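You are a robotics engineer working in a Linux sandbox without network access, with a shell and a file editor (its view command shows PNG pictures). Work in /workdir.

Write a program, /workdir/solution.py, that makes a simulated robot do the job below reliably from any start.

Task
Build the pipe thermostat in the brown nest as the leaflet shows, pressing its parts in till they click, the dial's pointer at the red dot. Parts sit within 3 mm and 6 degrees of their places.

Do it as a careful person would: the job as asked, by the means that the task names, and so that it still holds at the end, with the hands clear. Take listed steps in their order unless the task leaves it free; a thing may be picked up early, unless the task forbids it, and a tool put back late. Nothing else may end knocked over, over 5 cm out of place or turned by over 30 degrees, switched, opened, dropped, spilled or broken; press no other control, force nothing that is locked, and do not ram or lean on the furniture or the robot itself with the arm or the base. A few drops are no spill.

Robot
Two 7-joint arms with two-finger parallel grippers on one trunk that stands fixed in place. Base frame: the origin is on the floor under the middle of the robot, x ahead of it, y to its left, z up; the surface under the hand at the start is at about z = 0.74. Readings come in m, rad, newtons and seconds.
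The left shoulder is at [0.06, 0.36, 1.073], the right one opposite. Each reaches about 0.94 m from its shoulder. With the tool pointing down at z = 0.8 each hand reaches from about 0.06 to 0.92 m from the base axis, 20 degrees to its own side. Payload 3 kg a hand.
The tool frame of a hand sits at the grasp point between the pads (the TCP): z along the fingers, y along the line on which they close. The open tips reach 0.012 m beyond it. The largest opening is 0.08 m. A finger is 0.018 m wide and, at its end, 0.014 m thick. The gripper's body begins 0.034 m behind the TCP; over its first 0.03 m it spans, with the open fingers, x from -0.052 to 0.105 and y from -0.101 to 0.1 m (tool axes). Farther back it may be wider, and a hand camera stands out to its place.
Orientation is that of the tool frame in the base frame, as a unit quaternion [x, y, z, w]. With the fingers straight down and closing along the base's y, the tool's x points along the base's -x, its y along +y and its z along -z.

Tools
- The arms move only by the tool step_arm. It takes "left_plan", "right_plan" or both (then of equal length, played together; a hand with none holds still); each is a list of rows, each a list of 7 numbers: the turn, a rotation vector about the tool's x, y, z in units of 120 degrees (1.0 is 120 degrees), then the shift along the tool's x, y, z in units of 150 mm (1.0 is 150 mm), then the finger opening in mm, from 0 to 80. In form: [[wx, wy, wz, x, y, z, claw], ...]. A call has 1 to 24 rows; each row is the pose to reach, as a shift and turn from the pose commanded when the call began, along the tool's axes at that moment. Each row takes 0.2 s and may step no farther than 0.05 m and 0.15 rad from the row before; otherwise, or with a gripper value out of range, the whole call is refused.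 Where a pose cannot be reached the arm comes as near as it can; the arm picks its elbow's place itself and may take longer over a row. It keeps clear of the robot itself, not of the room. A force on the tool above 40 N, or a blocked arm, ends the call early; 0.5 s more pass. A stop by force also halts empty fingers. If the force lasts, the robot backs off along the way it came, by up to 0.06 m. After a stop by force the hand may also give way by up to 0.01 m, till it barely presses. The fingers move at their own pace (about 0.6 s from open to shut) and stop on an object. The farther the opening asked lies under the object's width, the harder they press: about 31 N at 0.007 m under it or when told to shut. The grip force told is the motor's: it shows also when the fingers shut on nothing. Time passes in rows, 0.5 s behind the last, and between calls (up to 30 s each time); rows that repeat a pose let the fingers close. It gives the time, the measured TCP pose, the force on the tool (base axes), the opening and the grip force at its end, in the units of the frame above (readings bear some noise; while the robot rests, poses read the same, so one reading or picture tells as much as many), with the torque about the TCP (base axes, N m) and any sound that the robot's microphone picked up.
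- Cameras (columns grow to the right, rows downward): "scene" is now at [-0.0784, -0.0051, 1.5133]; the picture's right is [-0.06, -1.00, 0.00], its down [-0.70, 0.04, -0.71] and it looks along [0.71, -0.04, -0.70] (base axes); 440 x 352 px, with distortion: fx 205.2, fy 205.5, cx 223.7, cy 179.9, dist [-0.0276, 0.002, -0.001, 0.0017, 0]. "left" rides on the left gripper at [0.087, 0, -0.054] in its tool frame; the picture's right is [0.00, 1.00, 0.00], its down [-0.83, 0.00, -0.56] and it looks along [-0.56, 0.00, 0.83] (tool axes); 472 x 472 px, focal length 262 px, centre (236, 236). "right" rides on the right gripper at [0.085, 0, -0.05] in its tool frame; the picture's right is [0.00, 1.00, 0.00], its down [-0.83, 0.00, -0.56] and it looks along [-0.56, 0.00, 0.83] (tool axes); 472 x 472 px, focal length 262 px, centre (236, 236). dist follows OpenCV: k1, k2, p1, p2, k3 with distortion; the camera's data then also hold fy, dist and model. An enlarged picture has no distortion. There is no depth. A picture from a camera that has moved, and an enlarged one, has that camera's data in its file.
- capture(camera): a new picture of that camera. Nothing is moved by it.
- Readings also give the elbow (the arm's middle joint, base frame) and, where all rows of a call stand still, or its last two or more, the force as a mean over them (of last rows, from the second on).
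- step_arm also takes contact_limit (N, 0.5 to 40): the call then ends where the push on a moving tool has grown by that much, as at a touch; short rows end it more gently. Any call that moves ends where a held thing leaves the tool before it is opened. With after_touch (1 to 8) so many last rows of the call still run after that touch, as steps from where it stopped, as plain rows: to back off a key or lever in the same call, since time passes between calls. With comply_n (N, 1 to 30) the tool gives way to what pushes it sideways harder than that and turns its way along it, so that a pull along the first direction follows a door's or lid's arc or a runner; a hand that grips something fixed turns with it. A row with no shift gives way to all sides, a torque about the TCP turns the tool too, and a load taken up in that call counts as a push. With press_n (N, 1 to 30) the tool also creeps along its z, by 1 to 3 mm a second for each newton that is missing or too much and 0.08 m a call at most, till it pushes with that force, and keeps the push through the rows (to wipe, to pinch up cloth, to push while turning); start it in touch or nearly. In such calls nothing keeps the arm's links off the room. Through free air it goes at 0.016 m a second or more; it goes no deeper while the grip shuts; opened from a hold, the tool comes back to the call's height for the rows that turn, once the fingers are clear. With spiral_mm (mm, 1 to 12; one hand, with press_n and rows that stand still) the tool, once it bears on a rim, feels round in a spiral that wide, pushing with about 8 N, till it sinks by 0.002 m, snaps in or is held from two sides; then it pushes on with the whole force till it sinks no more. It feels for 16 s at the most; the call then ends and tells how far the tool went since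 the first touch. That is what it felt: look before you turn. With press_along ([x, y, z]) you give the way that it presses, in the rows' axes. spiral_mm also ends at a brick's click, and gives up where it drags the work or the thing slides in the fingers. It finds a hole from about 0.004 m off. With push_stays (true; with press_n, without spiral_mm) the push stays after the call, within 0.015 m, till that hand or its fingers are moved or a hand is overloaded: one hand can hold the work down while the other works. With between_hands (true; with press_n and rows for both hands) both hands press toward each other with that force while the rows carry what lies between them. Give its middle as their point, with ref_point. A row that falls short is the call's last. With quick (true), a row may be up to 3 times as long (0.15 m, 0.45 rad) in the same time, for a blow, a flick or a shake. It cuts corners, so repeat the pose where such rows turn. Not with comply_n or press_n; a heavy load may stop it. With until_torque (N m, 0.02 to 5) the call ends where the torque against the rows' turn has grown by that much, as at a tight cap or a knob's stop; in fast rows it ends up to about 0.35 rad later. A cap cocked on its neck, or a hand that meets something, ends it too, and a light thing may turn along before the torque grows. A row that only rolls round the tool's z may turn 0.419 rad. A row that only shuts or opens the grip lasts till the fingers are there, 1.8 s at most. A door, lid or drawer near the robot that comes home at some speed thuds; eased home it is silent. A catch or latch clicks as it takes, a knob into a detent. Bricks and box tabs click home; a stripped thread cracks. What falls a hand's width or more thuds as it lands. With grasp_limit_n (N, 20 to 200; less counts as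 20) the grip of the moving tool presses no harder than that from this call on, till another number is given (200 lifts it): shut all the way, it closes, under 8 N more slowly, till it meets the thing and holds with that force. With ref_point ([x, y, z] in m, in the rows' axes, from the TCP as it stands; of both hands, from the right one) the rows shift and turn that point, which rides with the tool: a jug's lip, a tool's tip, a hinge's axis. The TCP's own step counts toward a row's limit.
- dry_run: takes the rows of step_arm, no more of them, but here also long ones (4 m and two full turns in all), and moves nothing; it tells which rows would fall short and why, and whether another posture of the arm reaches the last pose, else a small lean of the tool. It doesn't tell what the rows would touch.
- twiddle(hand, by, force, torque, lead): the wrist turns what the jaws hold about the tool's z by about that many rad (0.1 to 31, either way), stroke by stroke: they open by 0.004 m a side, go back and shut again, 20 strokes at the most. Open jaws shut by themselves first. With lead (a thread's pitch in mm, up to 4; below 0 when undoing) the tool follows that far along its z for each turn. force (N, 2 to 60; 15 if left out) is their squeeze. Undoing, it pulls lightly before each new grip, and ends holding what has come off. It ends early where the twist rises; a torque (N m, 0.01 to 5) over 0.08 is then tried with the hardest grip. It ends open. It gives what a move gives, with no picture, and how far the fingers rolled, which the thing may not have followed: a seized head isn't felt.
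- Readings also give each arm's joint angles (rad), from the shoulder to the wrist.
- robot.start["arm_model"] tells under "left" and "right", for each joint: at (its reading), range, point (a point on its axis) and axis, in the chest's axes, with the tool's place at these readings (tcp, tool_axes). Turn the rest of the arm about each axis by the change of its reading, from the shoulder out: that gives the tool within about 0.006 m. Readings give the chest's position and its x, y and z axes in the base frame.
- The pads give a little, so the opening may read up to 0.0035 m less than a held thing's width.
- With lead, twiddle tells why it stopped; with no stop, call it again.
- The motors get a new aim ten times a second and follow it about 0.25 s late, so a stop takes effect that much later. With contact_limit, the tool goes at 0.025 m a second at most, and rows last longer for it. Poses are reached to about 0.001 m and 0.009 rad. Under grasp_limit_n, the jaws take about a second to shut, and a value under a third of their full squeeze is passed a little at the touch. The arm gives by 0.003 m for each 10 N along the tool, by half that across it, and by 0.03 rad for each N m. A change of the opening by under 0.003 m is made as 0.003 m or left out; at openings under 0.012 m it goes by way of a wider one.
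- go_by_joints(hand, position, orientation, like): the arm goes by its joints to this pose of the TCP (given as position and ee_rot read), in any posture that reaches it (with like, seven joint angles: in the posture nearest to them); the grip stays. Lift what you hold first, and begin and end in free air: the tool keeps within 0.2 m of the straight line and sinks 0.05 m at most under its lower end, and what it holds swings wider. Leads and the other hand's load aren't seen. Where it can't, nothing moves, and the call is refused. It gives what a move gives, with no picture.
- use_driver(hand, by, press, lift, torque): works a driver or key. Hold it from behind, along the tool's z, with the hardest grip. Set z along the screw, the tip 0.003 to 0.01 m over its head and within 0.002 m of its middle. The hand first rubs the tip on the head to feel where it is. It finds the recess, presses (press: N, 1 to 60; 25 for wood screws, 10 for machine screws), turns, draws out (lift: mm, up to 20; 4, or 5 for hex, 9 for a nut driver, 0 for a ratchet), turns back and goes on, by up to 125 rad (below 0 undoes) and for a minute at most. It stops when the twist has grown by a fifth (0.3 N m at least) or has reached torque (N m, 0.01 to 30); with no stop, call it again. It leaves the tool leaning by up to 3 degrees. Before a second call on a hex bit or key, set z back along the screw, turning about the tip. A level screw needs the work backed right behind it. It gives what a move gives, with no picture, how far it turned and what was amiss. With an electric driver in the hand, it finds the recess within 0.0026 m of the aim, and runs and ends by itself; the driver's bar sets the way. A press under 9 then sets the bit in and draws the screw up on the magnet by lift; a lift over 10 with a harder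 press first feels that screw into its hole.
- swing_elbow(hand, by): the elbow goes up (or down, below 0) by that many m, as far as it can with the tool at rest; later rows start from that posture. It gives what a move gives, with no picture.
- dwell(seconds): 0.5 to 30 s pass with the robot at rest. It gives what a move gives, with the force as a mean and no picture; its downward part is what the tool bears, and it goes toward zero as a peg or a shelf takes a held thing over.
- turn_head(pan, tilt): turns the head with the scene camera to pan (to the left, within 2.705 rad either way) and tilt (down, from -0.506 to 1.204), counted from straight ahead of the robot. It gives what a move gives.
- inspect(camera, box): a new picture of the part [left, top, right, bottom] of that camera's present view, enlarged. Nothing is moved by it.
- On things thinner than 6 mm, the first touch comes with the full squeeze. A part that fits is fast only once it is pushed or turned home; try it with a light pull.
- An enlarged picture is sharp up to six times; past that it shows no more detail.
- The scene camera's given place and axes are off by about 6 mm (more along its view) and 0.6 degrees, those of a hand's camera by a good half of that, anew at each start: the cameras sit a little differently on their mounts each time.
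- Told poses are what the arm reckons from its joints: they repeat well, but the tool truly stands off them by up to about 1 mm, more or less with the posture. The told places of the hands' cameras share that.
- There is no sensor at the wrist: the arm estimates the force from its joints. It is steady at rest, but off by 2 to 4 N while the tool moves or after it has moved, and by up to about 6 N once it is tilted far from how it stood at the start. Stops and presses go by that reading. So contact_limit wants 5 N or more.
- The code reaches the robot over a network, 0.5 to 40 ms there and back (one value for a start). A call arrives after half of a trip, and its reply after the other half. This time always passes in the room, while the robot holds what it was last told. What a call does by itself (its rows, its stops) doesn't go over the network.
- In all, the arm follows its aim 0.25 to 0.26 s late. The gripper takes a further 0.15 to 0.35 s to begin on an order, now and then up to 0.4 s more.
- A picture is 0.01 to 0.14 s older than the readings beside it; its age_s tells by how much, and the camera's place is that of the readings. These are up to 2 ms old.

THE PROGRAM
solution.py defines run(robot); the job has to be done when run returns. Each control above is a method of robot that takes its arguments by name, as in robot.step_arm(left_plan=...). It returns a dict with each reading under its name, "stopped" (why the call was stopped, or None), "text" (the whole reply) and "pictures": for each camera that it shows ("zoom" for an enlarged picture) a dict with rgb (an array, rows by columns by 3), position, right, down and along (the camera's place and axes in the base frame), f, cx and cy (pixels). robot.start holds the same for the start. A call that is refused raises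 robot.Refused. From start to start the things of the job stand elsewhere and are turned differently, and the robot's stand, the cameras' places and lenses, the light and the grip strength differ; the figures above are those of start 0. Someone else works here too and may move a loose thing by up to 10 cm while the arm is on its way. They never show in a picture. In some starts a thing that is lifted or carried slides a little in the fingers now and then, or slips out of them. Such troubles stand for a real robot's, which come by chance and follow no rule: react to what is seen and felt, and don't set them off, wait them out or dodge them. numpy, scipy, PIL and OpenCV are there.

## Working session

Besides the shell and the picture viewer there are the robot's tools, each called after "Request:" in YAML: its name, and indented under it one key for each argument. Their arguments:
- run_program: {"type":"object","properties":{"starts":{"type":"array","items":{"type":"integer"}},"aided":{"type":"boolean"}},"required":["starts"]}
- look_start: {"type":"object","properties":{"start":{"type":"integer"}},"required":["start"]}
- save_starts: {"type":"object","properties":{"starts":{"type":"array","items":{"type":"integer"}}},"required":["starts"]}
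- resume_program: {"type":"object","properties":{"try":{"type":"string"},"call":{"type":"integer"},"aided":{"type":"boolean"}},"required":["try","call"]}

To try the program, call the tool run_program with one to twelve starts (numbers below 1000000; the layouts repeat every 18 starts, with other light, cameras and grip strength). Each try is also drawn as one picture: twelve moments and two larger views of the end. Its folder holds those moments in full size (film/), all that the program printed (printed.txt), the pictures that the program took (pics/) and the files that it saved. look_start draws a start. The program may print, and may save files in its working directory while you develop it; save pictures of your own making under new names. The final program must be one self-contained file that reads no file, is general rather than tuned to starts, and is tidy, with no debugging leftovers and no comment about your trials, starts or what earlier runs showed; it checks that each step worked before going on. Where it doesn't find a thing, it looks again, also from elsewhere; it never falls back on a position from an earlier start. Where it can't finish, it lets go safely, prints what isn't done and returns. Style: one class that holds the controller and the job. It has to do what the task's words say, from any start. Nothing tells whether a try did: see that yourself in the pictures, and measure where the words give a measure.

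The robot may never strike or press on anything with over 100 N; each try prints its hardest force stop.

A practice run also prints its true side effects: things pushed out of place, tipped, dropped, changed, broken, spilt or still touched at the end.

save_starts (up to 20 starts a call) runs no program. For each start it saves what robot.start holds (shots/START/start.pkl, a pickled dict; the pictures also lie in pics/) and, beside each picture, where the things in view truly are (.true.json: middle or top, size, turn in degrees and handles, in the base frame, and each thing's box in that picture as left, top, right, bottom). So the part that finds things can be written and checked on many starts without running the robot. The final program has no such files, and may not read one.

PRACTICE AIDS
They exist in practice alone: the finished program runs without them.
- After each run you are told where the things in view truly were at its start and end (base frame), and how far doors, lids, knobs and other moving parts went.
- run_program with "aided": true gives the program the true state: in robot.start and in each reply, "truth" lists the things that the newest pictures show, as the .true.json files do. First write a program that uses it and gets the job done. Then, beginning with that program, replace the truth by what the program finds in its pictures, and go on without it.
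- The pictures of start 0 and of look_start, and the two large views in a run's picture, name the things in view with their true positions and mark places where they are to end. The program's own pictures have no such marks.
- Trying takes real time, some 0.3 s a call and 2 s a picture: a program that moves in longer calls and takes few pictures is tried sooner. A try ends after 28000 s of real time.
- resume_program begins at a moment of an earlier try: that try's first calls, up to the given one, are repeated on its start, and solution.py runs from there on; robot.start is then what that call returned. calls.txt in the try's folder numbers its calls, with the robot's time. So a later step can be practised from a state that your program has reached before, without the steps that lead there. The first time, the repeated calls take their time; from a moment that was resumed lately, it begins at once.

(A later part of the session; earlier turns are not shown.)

```bash
cd /workdir && cat dev/lib.py dev/show.py dev/t_plan.py; ls runs/015_start18 | head -80; cut -c1-220 runs/015_start18/log.txt | sed -n 1,140p
```

```text
import sys,pickle,glob,time,os
from PIL import Image
W='/workdir/'
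SRC=['a_geom','a_parts','b_init','d_arm','c_vision']
def source(extra=()):
    names=sorted(f for f in os.listdir(W+'src') if f.endswith('.py'))
    out=''
    for n in names:
        t=open(W+'src/'+n).read()
        out+=('\n\n' if n=='b_init.py' else '\n' if n>'b_init.py' and not n.startswith('z') else '')+t
    return out
exec(source())
class Fake:
    class Refused(Exception): pass
    def __init__(s,start): s.start=start
def rdir(k): return glob.glob(W+f'runs/01[01]_start{k}')[0]
def ld(f): return pickle.load(open(f,'rb'))
def draw(b,form,place,view,others=(),S=1.5,gain=1.3,im=None):
    if im is None: im=cv2.resize((255*(view.rgb/255.)**(1/gain)).astype('u1'),None,fx=S,fy=S,interpolation=cv2.INTER_CUBIC)
    e=b.visible_edges(form,place,view,others)
    for p,s in zip(e.pixels,e.strong):
        cv2.circle(im,tuple((((p+0.5)*S-0.5)*8).astype(int).tolist()),8,(255,0,0) if s else (0,90,255),-1,cv2.LINE_AA,3)
    return im
def sheet(ims,cols,out=W+'view/m.png'):
    h=max(i.shape[0] for i in ims); w=max(i.shape[1] for i in ims)
    A=np.zeros((h*((len(ims)+cols-1)//cols),w*cols,3),'u1')
    for k,i in enumerate(ims): A[k//cols*h:k//cols*h+i.shape[0],k%cols*w:k%cols*w+i.shape[1]]=i
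    Image.fromarray(A).save(out)
np.set_printoptions(suppress=True,linewidth=200)
from lib import *
def setup(f):
    r=ld(f); global B
    if 'B' not in globals(): B=ThermostatBuilder(Fake(ld(W+'runs/013_start18/world.pkl')[3]))
    forms={p.name:p.form for p in (B.nest,B.leaflet,*B.parts)}; v=r['view']
    h='left' if np.allclose(v.tool,r['tools']['left']) else 'right'; forms['fingers']=finger_shape(r['widths'][h])
    r['hand']=h; r['form']=forms[r['name']]; r['oth']=[(forms[n],p) for n,p in r['others']]; r['b']=B
    return r
if __name__=='__main__':
    d=glob.glob(W+'runs/'+sys.argv[1]+'*')[0]; ims=[]
    for a in sys.argv[2:]:
        f=glob.glob(f'{d}/fit*_{a}.pkl')[0]; r=setup(f)
        im=draw(r['b'],r['form'],r['found'].place,r['view'],r['oth'],S=float(os.environ.get('S',1.0)),gain=1.6)
        cv2.putText(im,f"{a} {r['tag']} {r['name']} {r['found'].support:.2f}",(4,14),0,0.5,(255,255,0),1); ims.append(im)
    sheet(ims,int(os.environ.get('C',4)))
from lib import *
def world(k):
    d=glob.glob(W+f'runs/01[34]_start{k}')[0]; w=ld(d+'/world.pkl'); b=ThermostatBuilder(Fake(w[3]))
    for p,pl in zip((b.nest,b.leaflet,*b.parts),w[0]): p.place=pl
    b.ground,b.front=w[1],w[2]; b.state=w[5]
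    if k==34:
        for i,n in ((2,'white terminal block'),(4,'black cable grommet')):
            p=b.parts[i]; t=w[4][n]; p.place=resting(p.form,p.rests[0],t['centre'],t['yaw']*DEG)
        b.ground[(b.ground==CLUTTER)&(map_grid()[...,1]>-0.4)]=BARE
    return b
def desc(t): return '%d/%d'%(np.degrees(np.arctan2(t[2,0],-t[2,2])).round(),np.degrees(np.arctan2(-t[0,1],t[1,1])).round())
if __name__=='__main__':
  for k in map(int,sys.argv[1:]):
    b=world(k); line=f'{k}:'; t0=time.time()
    for p in b.parts:
        line+='\n   '+p.name[:5]
        for step in range(5):
            t=time.time(); m=b.plan(p)
            if m is None: line+=' NO PLAN'; break
            e=m.ends[0]; hand=HANDS.index(m.hand)
            al=p.alike if step or True else None
            src=p.place@m.grip
            opts=np.array([e.place@a@m.grip for a in p.alike]); c=b.efforts(opts,m.points,np.ones(len(opts)))[hand]; dst=opts[c.argmin()]
            line+=' [%s w%.0f %s -> %s %s c%.2f %.0fs]'%(m.hand[0],m.width*1000,desc(src),desc(dst),'seat' if e.seat else np.round(e.place[:2,3],2),m.cost,time.time()-t)
            p.place=dst@inverse(m.grip)
            if e.seat: break
        p.place=b.seat(p); p.home=True
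    print(line,flush=True)
calls.txt
film
film.png
fit028_0.pkl
fit036_1.pkl
fit038_2.pkl
fit039_3.pkl
fit043_4.pkl
fit044_5.pkl
fit059_6.pkl
fit067_7.pkl
fit069_8.pkl
fit080_9.pkl
fit085_10.pkl
fit087_11.pkl
fit088_12.pkl
fit091_13.pkl
fit092_14.pkl
fit107_15.pkl
fit121_16.pkl
fit129_17.pkl
fit133_18.pkl
fit145_19.pkl
fit152_20.pkl
fit156_21.pkl
fit157_22.pkl
fit163_23.pkl
fit164_24.pkl
fit180_25.pkl
fit188_26.pkl
fit192_27.pkl
fit202_28.pkl
fit210_29.pkl
fit212_30.pkl
fit213_31.pkl
fit219_32.pkl
fit220_33.pkl
fit237_34.pkl
fit245_35.pkl
fit247_36.pkl
fit248_37.pkl
fit251_38.pkl
fit252_39.pkl
fit269_40.pkl
fit277_41.pkl
fit281_42.pkl
fit282_43.pkl
fit288_44.pkl
fit289_45.pkl
fit306_46.pkl
fit314_47.pkl
fit316_48.pkl
fit317_49.pkl
fit323_50.pkl
fit324_51.pkl
log.txt
pics
printed.txt
solution.py
1 capture {'camera': 'left'}  taken
2 inspect {'camera': 'left', 'box': [30, 264, 194, 428]}  
3 inspect {'camera': 'left', 'box': [277, 264, 441, 428]}  
4 capture {'camera': 'right'}  taken
5 inspect {'camera': 'right', 'box': [32, 263, 196, 427]}  
6 inspect {'camera': 'right', 'box': [280, 263, 444, 427]}  
7 go_by_joints {'hand': 'left', 'position': [0.4, 0.36, 1.0], 'like': [-0.0, -0.561, 0.0, 2.813, 0.0, 0.89, -0.0], 'orientation': [0.0, 1.0, 0.0, 0.0]} -> t7.7 [399.9, 359.9, 1000.0] F[0.1, 0.9, -2.4] w80.0 g0 
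8 step_arm {'right_plan': '5 rows last [0.0, 0.0, 0.0, 0.0, 0.0, 0.0, 14.0]'} -> t10.0 [489.2, -198.6, 1033.9] F[0.0, 0.2, 0.6] w14.0 g0 
9 go_by_joints {'hand': 'right', 'position': [0.69, 0.0, 1.03], 'like': [0.508, 0.673, 0.0, 1.175, 0.043, 1.37, 0.498], 'orientation': [0.0, 0.999, 0.0, -0.044]} -> t12.8 [690.0, -0.2, 1030.1] F[-1.0, 0.8, 0.1] w14.0 g0 
10 capture {'camera': 'right'}  taken
11 inspect {'camera': 'right', 'box': [143, 134, 307, 298]}  
## rec nest [ 0.769 -0.015  0.75 ] 0.04 1.00
12 inspect {'camera': 'right', 'box': [331, 134, 445, 248]}  
## rec base shell [0.733 0.207 0.75 ] 0.025 0.85
13 inspect {'camera': 'right', 'box': [166, 79, 244, 157]}  
## rec pilot light [ 0.641 -0.035  0.75 ] 0.013 0.44
## rec terminal block [ 0.641 -0.035  0.75 ] 0.013 0.86
14 inspect {'camera': 'right', 'box': [179, 18, 257, 96]}  
## rec pilot light [ 0.58  -0.018  0.75 ] 0.014 0.99
15 inspect {'camera': 'right', 'box': [394, 225, 472, 303]}  
## rec switch [0.855 0.351 0.75 ] 0.027 0.93
16 inspect {'camera': 'right', 'box': [32, 157, 110, 235]}  
## rec grommet [ 0.737 -0.225  0.75 ] 0.015 0.37
## rec dial [ 0.737 -0.225  0.75 ] 0.01 0.97
17 inspect {'camera': 'right', 'box': [74, 99, 152, 177]}  
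## rec grommet [ 0.662 -0.15   0.75 ] 0.01 0.95
18 go_by_joints {'hand': 'right', 'position': [0.69, -0.3, 1.03], 'like': [0.093, 0.34, 0.0, 1.699, 0.009, 1.189, 0.089], 'orientation': [0.0, 0.999, 0.0, -0.044]} -> t19.1 [689.6, -300.3, 1030.0] F[-0.5, 0.4, 0.7] w14.0
19 capture {'camera': 'right'}  taken
20 inspect {'camera': 'right', 'box': [113, 182, 227, 296]}  
## rec cover [ 0.806 -0.397  0.75 ] 0.035 0.97
21 go_by_joints {'hand': 'right', 'position': [0.4, -0.36, 1.0], 'like': [-0.0, -0.561, 0.0, 2.813, 0.0, 0.89, 0.0], 'orientation': [0.0, 1.0, 0.0, 0.0]} -> t22.4 [400.1, -359.7, 999.9] F[1.1, 0.0, 0.1] w14.0 g0 
22 step_arm {'left_plan': '5 rows last [0.0, 0.0, 0.0, 0.0, 0.0, 0.0, 14.0]'} -> t25.7 [399.9, 359.6, 999.9] F[0.0, 0.4, -1.3] w14.0 g0 
23 go_by_joints {'hand': 'left', 'position': [0.69, 0.3, 1.03], 'like': [0.093, 0.34, 0.0, 1.699, 0.009, 1.189, 0.089], 'orientation': [0.0, 0.999, 0.0, -0.044]} -> t28.2 [690.5, 299.7, 1029.6] F[0.5, 0.2, -1.4] w14.0 g0
24 capture {'camera': 'left'}  taken
25 inspect {'camera': 'left', 'box': [230, 228, 308, 306]}  
## rec switch [0.857 0.353 0.75 ] 0.017 0.84
## plan base shell left w45 tilt 10 yaw 13 cost 0.19 seat
26 step_arm {'left_plan': '5 rows last [0.0, 0.0, 0.0, 0.0, 0.0, 0.0, 51.4]'} -> t31.0 [690.2, 300.0, 1029.8] F[0.8, 0.2, -1.4] w51.1 g0 
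27 go_by_joints {'hand': 'left', 'position': [0.739, 0.211, 0.812], 'like': [0.201, 0.865, 0.0, 1.409, 0.085, 1.027, 0.382], 'orientation': [-0.115, 0.99, -0.01, -0.086]} -> t32.9 [738.7, 210.8, 812.1] F[1.5, 1.0, -3.1] 
28 inspect {'camera': 'left', 'box': [93, 112, 377, 396]}  
## fit028_0 look_again base shell s0.92 n292 [1.12, -1.07, 0.26, 0.01, -0.02, -0.06]
29 step_arm {'left_plan': '4 rows last [-0.0, -0.0, 0.1, -4.2, -1.3, 19.3, 51.4]'} -> t34.4 [739.6, 209.2, 792.2] F[0.4, 0.8, -1.0] w51.1 g0 
30 step_arm {'left_plan': '1 rows last [0.1, 0.1, -0.0, -0.2, 0.3, -0.3, 51.4]'} -> t35.2 [739.8, 210.5, 792.3] F[1.1, 1.0, -1.6] w51.1 g0 
31 step_arm {'left_plan': '1 rows last [-0.3, 0.0, 0.0, 0.3, -0.9, -0.1, 51.4]'} -> t35.9 [739.4, 209.1, 792.0] F[0.3, 0.9, -1.9] w51.1 g0 
32 step_arm {'left_plan': '1 rows last [0.3, -0.4, 0.1, -0.3, 0.3, -0.5, 51.4]'} -> t36.7 [740.5, 209.2, 793.5] F[0.7, 0.1, -2.3] w51.1 g0 
33 step_arm {'left_plan': '8 rows last [0.0, 0.0, 0.0, -5.0, 0.1, 29.6, 51.4]', 'contact_limit': 8} -> t38.8 [740.3, 209.2, 762.9] F[0.5, -1.2, -2.3] w51.1 g0 
34 step_arm {'left_plan': '5 rows last [0.0, 0.0, 0.0, 0.0, 0.0, 0.0, 0.0]'} -> t40.6 [740.4, 209.1, 763.0] F[0.3, -1.0, -2.1] w44.5 g29 
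35 step_arm {'left_plan': '5 rows last [-0.1, 0.2, -0.1, 8.6, 0.2, -48.5, 0.0]'} -> t42.1 [739.2, 209.2, 812.4] F[0.6, -0.1, -3.3] w44.5 g29 
36 inspect {'camera': 'left', 'box': [51, 102, 421, 472]}  
## fit036_1 refit_load base shell s0.98 n249 [0.51, 0.06, 0.14, 0.07, 0.18, 0.02]
37 go_by_joints {'hand': 'left', 'position': [0.77, -0.014, 0.823], 'like': [0.456, 1.142, 0.0, 0.918, 0.182, 1.016, 1.937], 'orientation': [0.705, -0.704, 0.059, 0.061]} -> t45.2 [769.8, -14.0, 823.5] F[-3.7, -1.1, -1.4
38 inspect {'camera': 'left', 'box': [50, 100, 422, 472]}  
## fit038_2 refit_load base shell s0.99 n251 [-0.27, 0.09, 0.8, -0.07, -0.01, -0.01]
39 inspect {'camera': 'left', 'box': [63, 80, 409, 426]}  
## fit039_3 refit_fixed nest s1.00 n213 [0.22, -0.41, 0.18, -0.06, -0.01, -0.16]
40 step_arm {'left_plan': '7 rows last [0.1, 0.1, 0.2, -5.3, -0.4, 33.6, 0.0]', 'contact_limit': 8} -> t47.5 [770.2, -14.1, 789.4] F[-0.1, 1.0, -2.4] w44.5 g29 
41 step_arm {'left_plan': '1 rows last [0.0, 0.0, -0.0, -0.0, 0.0, 0.0, 0.0]'} -> t48.3 [770.0, -14.2, 789.3] F[-0.2, 1.1, -2.4] w44.5 g30 
42 step_arm {'left_plan': '1 rows last [-0.0, -0.1, 0.1, 0.2, -0.2, 0.1, 0.0]'} -> t49.0 [770.1, -14.2, 789.3] F[-0.1, 1.0, -2.3] w44.5 g29 
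43 inspect {'camera': 'left', 'box': [53, 104, 421, 472]}  
## fit043_4 refit_load base shell s0.89 n251 [0.08, -0.07, -0.18, 0.09, -0.09, 0.05]
44 inspect {'camera': 'left', 'box': [22, 44, 450, 472]}  
## fit044_5 refit_fixed nest s0.97 n242 [0.12, 0.24, -0.1, 0.05, -0.04, 0.04]
45 step_arm {'left_plan': '1 rows last [-0.0, 0.2, -0.1, -0.6, 0.1, 0.2, 0.0]', 'contact_limit': 8} -> t50.1 [770.1, -14.2, 789.3] F[-0.1, 1.1, -2.4] w44.5 g29 
46 step_arm {'left_plan': '1 rows last [0.0, 0.0, 0.0, -0.0, 0.0, 0.0, 0.0]'} -> t50.9 [770.1, -14.2, 789.3] F[-0.1, 1.0, -2.5] w44.5 g29 
47 step_arm {'left_plan': '1 rows last [-0.1, -0.1, -0.0, -0.1, -0.1, 0.3, 0.0]'} -> t51.6 [770.1, -14.2, 789.3] F[-0.1, 1.1, -2.4] w44.5 g29 
48 step_arm {'left_plan': '1 rows last [-0.1, -0.1, -0.0, -0.1, -0.1, 0.3, 0.0]'} -> t52.4 [770.0, -14.3, 787.6] F[-0.3, 1.3, -1.6] w44.5 g29 
49 step_arm {'left_plan': '1 rows last [-0.1, -0.1, -0.0, 0.1, -0.2, -1.4, 0.0]'} -> t53.2 [770.4, -13.7, 789.0] F[-1.1, 0.3, -1.6] w44.5 g29 
50 step_arm {'left_plan': '18 rows last [0.0, 0.0, 0.0, -3.0, -0.1, 17.7, 0.0]', 'contact_limit': 6} -> t57.4 [770.7, -14.0, 773.1] F[-2.2, 0.8, -0.3] w44.5 g29 
51 step_arm {'left_plan': '6 rows last [0.0, 0.0, 0.0, 0.0, 0.0, 0.0, 0.0]', 'press_n': 6, 'press_along': [-0.168, -0.006, 0.986]} -> t59.1 [770.7, -14.1, 773.0] F[-5.8, 2.6, 4.3] w44.5 g29 
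52 step_arm {'left_plan': '6 rows last [0.0, 0.0, 0.0, 0.0, 0.0, 0.0, 0.0]', 'press_n': 12, 'press_along': [-0.168, -0.006, 0.986]} -> t60.9 [770.8, -14.1, 772.9] F[-12.8, 7.6, 13.2] w44.5 g29 
53 step_arm {'left_plan': '6 rows last [0.0, 0.0, 0.0, 0.0, 0.0, 0.0, 0.0]', 'press_n': 20, 'press_along': [-0.168, -0.006, 0.986]} -> t62.6 [770.8, -14.1, 772.7] F[-20.4, 11.3, 23.8] w44.5 g29 
54 step_arm {'left_plan': '6 rows last [0.0, 0.0, 0.0, 0.0, 0.0, 0.0, 0.0]', 'press_n': 28, 'press_along': [-0.168, -0.006, 0.986]} -> t64.4 [770.9, -13.9, 772.4] F[-17.4, 11.1, 26.5] w44.5 g29 
55 step_arm {'left_plan': '5 rows last [0.0, 0.0, 0.0, 0.0, 0.0, 0.0, 51.4]'} -> t67.7 [771.0, -13.9, 772.8] F[0.6, 0.6, 0.2] w50.7 g0 
56 step_arm {'left_plan': '7 rows last [0.0, 0.0, 0.0, 8.3, 0.1, -49.3, 51.4]'} -> t69.6 [770.5, -13.7, 805.3] F[-0.8, 1.4, -3.6] w51.1 g0 
## let go base shell in nest frame [-0.4, 0.69, 8.42, -0.03, 0.34, 0.07]
## plan switch left w40 tilt -35 yaw -56 cost 2.08 bench
57 step_arm {'left_plan': '5 rows last [0.0, 0.0, 0.0, 0.0, 0.0, 0.0, 46.0]'} -> t73.5 [770.5, -13.7, 805.0] F[-0.8, 1.3, -3.6] w46.0 g0 
58 go_by_joints {'hand': 'left', 'position': [0.847, 0.36, 0.814], 'like': [-0.065, 0.985, 0.0, 1.303, 0.861, 0.709, -1.668], 'orientation': [0.445, 0.843, -0.14, 0.266]} -> t79.2 [847.3, 360.0, 814.7] F[-1.6, 1.3, -1.3]
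59 inspect {'camera': 'left', 'box': [122, 94, 340, 312]}  
## fit059_6 look_again switch s0.91 n282 [-1.52, -0.42, 0.9, -0.01, 0.0, -0.13]
60 step_arm {'left_plan': '4 rows last [0.1, -0.0, 0.1, 11.4, -1.5, 15.3, 46.0]'} -> t80.7 [845.5, 359.1, 795.8] F[-2.3, 2.0, -1.4] w46.0 g0 
61 step_arm {'left_plan': '1 rows last [0.0, 0.1, 0.3, 0.5, -0.3, 0.2, 46.0]'} -> t81.4 [845.0, 359.1, 795.3] F[-2.8, 0.9, -2.1] w46.0 g0 
62 step_arm {'left_plan': '1 rows last [0.0, -0.2, -0.3, -0.0, 0.1, -0.0, 46.0]'} -> t82.2 [844.8, 359.4, 794.9] F[-3.0, 0.9, -1.7] w46.0 g0 
63 step_arm {'left_plan': '1 rows last [-0.3, 0.1, -0.1, -0.5, 0.1, -0.1, 46.0]'} -> t82.9 [844.9, 359.2, 795.1] F[-3.1, 1.0, -1.7] w46.0 g0 
64 step_arm {'left_plan': '8 rows last [0.0, 0.0, 0.0, 17.2, -0.1, 24.6, 46.0]', 'contact_limit': 8} -> t85.0 [845.0, 359.5, 765.3] F[-1.1, 2.4, 0.7] w46.0 g0 
65 step_arm {'left_plan': '5 rows last [0.0, 0.0, 0.0, 0.0, 0.0, 0.0, 0.0]'} -> t86.8 [844.8, 358.8, 765.2] F[-1.5, 1.9, 0.6] w39.4 g29 
66 step_arm {'left_plan': '6 rows last [0.2, -0.0, 0.1, -28.6, 0.2, -41.0, 0.0]'} -> t88.5 [844.6, 359.0, 814.7] F[-1.0, 1.2, -1.1] w39.4 g29 
67 inspect {'camera': 'left', 'box': [121, 212, 341, 432]}  
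## fit067_7 refit_load switch s0.87 n193 [0.03, -0.28, -0.36, 0.05, -0.34, -0.02]
68 go_by_joints {'hand': 'left', 'position': [0.631, 0.16, 0.811], 'like': [0.149, 1.032, 0.0, 1.206, 0.544, 1.725, 0.518], 'orientation': [-0.229, 0.856, -0.12, -0.449]} -> t92.7 [630.5, 160.5, 811.6] F[-0.4, 2.4, -4.5]
69 inspect {'camera': 'left', 'box': [120, 213, 340, 433]}  
## fit069_8 refit_load switch s0.98 n191 [-0.89, 0.24, 0.34, -0.06, -0.15, 0.13]
70 step_arm {'left_plan': '8 rows last [0.1, 0.2, -0.1, -30.4, -0.2, 21.3, 0.0]'} -> t95.0 [630.4, 160.1, 774.0] F[3.0, 1.9, -3.4] w39.4 g30 
71 step_arm {'left_plan': '1 rows last [0.1, 0.1, 0.0, -0.1, -0.4, -0.2, 0.0]'} -> t95.7 [631.4, 159.9, 774.3] F[3.4, 2.2, -3.7] w39.4 g29 
72 step_arm {'left_plan': '1 rows last [0.1, 0.1, 0.0, 0.1, 0.3, 0.6, 0.0]'} -> t96.4 [630.5, 159.9, 774.2] F[2.4, 2.0, -4.7] w39.4 g29 
73 step_arm {'left_plan': '1 rows last [-0.2, -0.3, -0.3, -0.2, -0.2, -0.1, 0.0]'} -> t97.2 [630.5, 159.8, 774.1] F[1.6, 1.9, -5.2] w39.4 g29 
74 step_arm {'left_plan': '9 rows last [0.0, 0.0, 0.0, -10.3, -0.1, 7.1, 0.0]', 'contact_limit': 6} -> t99.5 [630.7, 160.1, 761.5] F[1.6, 1.4, -7.0] w39.4 g29 
75 step_arm {'left_plan': '5 rows last [0.0, 0.0, 0.0, 0.0, 0.0, 0.0, 46.0]'} -> t101.3 [630.7, 160.2, 761.5] F[1.6, 1.4, -6.7] w46.4 g0 
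76 step_arm {'left_plan': '7 rows last [0.0, 0.0, 0.0, 41.2, 0.2, -28.3, 46.0]'} -> t103.2 [630.3, 159.7, 810.7] F[-0.2, 1.6, -5.5] w46.4 g0 
## let go switch in nest frame [-170.28, -148.21, -1.5, 0.25, 0.1, 30.01]
## plan switch left w40 tilt 0 yaw 30 cost 0.41 seat
77 go_by_joints {'hand': 'left', 'position': [0.631, 0.16, 0.841], 'like': [0.147, 0.975, 0.0, 1.231, 0.549, 1.755, 0.54], 'orientation': [-0.232, 0.854, -0.119, -0.45]} -> t104.3 [630.3, 159.6, 841.2] F[-1.6, 2.3, -4.7]
78 go_by_joints {'hand': 'left', 'position': [0.622, 0.155, 0.847], 'like': [0.35, 0.475, 0.0, 2.039, -0.0, 0.627, 0.874], 'orientation': [-0.259, 0.966, -0.0, -0.0]} -> t106.6 [622.3, 154.7, 846.9] F[1.1, -0.9, -1.6] w4
79 go_by_joints {'hand': 'left', 'position': [0.622, 0.155, 0.817], 'like': [0.35, 0.538, 0.0, 2.031, -0.0, 0.572, 0.874], 'orientation': [-0.259, 0.966, -0.0, -0.0]} -> t107.4 [622.4, 154.2, 817.3] F[1.9, 0.8, -3.7] w46
80 inspect {'camera': 'left', 'box': [143, 165, 323, 345]}  
## fit080_9 look_again switch s0.87 n305 [-0.48, -0.06, 0.17, -0.05, -0.01, -0.11]
## rec switch [0.623 0.153 0.761] 0.015 0.87
81 step_arm {'left_plan': '4 rows last [0.0, 0.0, 0.1, 0.4, 0.2, 19.8, 46.0]'} -> t110.0 [621.5, 154.5, 797.3] F[1.5, 0.3, 0.8] w46.4 g0 
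82 step_arm {'left_plan': '8 rows last [0.0, 0.0, 0.0, -0.0, 0.0, 30.0, 46.0]', 'contact_limit': 8} -> t112.1 [621.2, 154.2, 766.9] F[1.6, 0.5, -0.8] w46.4 g0 
83 step_arm {'left_plan': '5 rows last [0.0, 0.0, 0.0, 0.0, 0.0, 0.0, 0.0]'} -> t114.1 [621.3, 154.2, 767.0] F[1.7, 0.5, -0.8] w39.4 g29 
84 step_arm {'left_plan': '5 rows last [0.0, 0.0, -0.0, 0.0, -0.0, -50.0, 0.0]'} -> t115.6 [621.2, 154.5, 817.1] F[-0.2, -0.2, -1.8] w39.4 g29 
85 inspect {'camera': 'left', 'box': [122, 230, 340, 448]}  
## fit085_10 refit_load switch s0.80 n315 [-0.38, 0.1, -0.4, 0.15, -0.08, 0.19]
86 go_by_joints {'hand': 'left', 'position': [0.77, 0.011, 0.83], 'like': [0.458, 1.152, 0.0, 0.858, -0.007, 1.138, 0.465], 'orientation': [-0.002, 1.0, 0.004, -0.001]} -> t118.6 [770.2, 11.1, 829.8] F[1.9, -0.9, -1.2] w
87 inspect {'camera': 'left', 'box': [122, 231, 340, 449]}  
## fit087_11 refit_load switch s0.70 n314 [-0.2, -0.01, -0.14, 0.01, 0.41, -0.16]
88 inspect {'camera': 'left', 'box': [61, 118, 303, 360]}  
## fit088_12 refit_fixed base shell s0.93 n190 [-0.92, -0.32, 1.59, -0.04, -0.02, -0.06]
89 step_arm {'left_plan': '7 rows last [0.0, -0.4, 0.2, 1.0, -0.6, 33.6, 0.0]', 'contact_limit': 8} -> t120.9 [769.3, 10.5, 796.3] F[-0.2, -0.4, -3.1] w39.4 g29 
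90 step_arm {'left_plan': '1 rows last [0.0, -0.0, -0.0, 0.0, -0.0, 0.0, 0.0]'} -> t121.7 [769.1, 10.5, 796.2] F[-0.2, 0.2, -3.0] w39.4 g29 
91 inspect {'camera': 'left', 'box': [122, 232, 340, 450]}  
## fit091_13 refit_load switch s0.64 n315 [0.24, -0.18, -0.26, -0.02, -0.07, 0.08]
92 inspect {'camera': 'left', 'box': [22, 132, 320, 430]}  
## fit092_14 refit_fixed base shell s0.89 n105 [0.13, -0.48, 0.15, -0.03, 0.05, -0.03]
93 step_arm {'left_plan': '1 rows last [0.0, 0.1, -0.0, -0.4, -0.3, 0.1, 0.0]', 'contact_limit': 8} -> t122.7 [769.1, 10.5, 796.1] F[-0.2, 0.2, -3.0] w39.4 g29 
94 step_arm {'left_plan': '1 rows last [0.0, 0.0, -0.0, -0.0, -0.0, 0.0, 0.0]'} -> t123.5 [769.1, 10.5, 796.1] F[-0.2, 0.1, -3.1] w39.4 g29 
95 step_arm {'left_plan': '1 rows last [-0.1, 0.2, -0.0, -0.6, -0.3, -0.1, 0.0]'} -> t124.2 [769.8, 10.1, 796.3] F[0.3, -0.7, -2.8] w39.4 g29 
96 step_arm {'left_plan': '1 rows last [0.2, -0.4, 0.1, 0.1, 0.1, 0.1, 0.0]'} -> t125.0 [769.8, 10.2, 796.3] F[0.6, -1.0, -2.4] w39.4 g29 
97 step_arm {'left_plan': '18 rows last [0.0, 0.0, 0.0, 0.1, -0.1, 18.0, 0.0]', 'contact_limit': 6} -> t128.4 [770.9, 9.8, 787.1] F[0.4, 0.5, -1.7] w39.4 g29 stopped in row 14 (left hand): the force on the tool changed b
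98 step_arm {'left_plan': '6 rows last [0.0, 0.0, 0.0, 0.0, 0.0, 0.0, 0.0]', 'press_n': 6, 'press_along': [0.008, -0.004, 1.0]} -> t130.2 [771.3, 9.4, 787.0] F[-0.7, 2.4, 5.2] w39.4 g29 
99 step_arm {'left_plan': '6 rows last [0.0, 0.0, 0.0, 0.0, 0.0, 0.0, 0.0]', 'press_n': 12, 'press_along': [0.008, -0.004, 1.0]} -> t131.9 [771.8, 9.3, 786.8] F[-3.3, 3.2, 12.2] w39.4 g30 
100 step_arm {'left_plan': '6 rows last [0.0, 0.0, 0.0, 0.0, 0.0, 0.0, 0.0]', 'press_n': 20, 'press_along': [0.008, -0.004, 1.0]} -> t133.7 [771.9, 9.2, 786.8] F[-7.2, 5.1, 18.8] w39.4 g29 
101 step_arm {'left_plan': '6 rows last [0.0, 0.0, 0.0, 0.0, 0.0, 0.0, 0.0]', 'press_n': 28, 'press_along': [0.008, -0.004, 1.0]} -> t135.4 [772.0, 9.2, 786.7] F[-12.4, 7.6, 27.4] w39.4 g29 
102 step_arm {'left_plan': '5 rows last [0.0, 0.0, 0.0, 0.0, 0.0, 0.0, 46.0]'} -> t137.8 [772.5, 9.1, 786.2] F[0.7, 0.1, -3.2] w46.0 g0 
103 step_arm {'left_plan': '7 rows last [0.0, 0.0, 0.0, -0.7, 0.1, -50.0, 46.0]'} -> t139.8 [770.1, 10.2, 817.2] F[1.3, 2.5, -1.8] w46.0 g0 
## let go switch in nest frame [-25.26, 3.26, 18.07, 0.62, 0.03, 0.26]
## plan terminal block right w30 tilt -35 yaw 65 cost 2.44 bench
104 go_by_joints {'hand': 'left', 'position': [0.4, 0.36, 1.0], 'like': [-0.0, -0.561, 0.0, 2.813, 0.0, 0.89, -0.0], 'orientation': [0.0, 1.0, 0.0, 0.0]} -> t146.8 [399.5, 359.9, 999.9] F[0.0, 1.7, -3.4] w46.0 g0 
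105 step_arm {'right_plan': '5 rows last [0.0, 0.0, 0.0, 0.0, 0.0, 0.0, 36.0]'} -> t148.8 [399.8, -359.9, 999.8] F[0.5, 0.9, -0.7] w35.9 g0 
106 go_by_joints {'hand': 'right', 'position': [0.637, -0.042, 0.811], 'like': [0.525, 0.646, 0.0, 1.92, 1.418, 0.337, -1.927], 'orientation': [-0.512, 0.805, 0.161, 0.254]} -> t152.2 [636.7, -42.5, 811.1] F[0.6, 1.6, 1.
```

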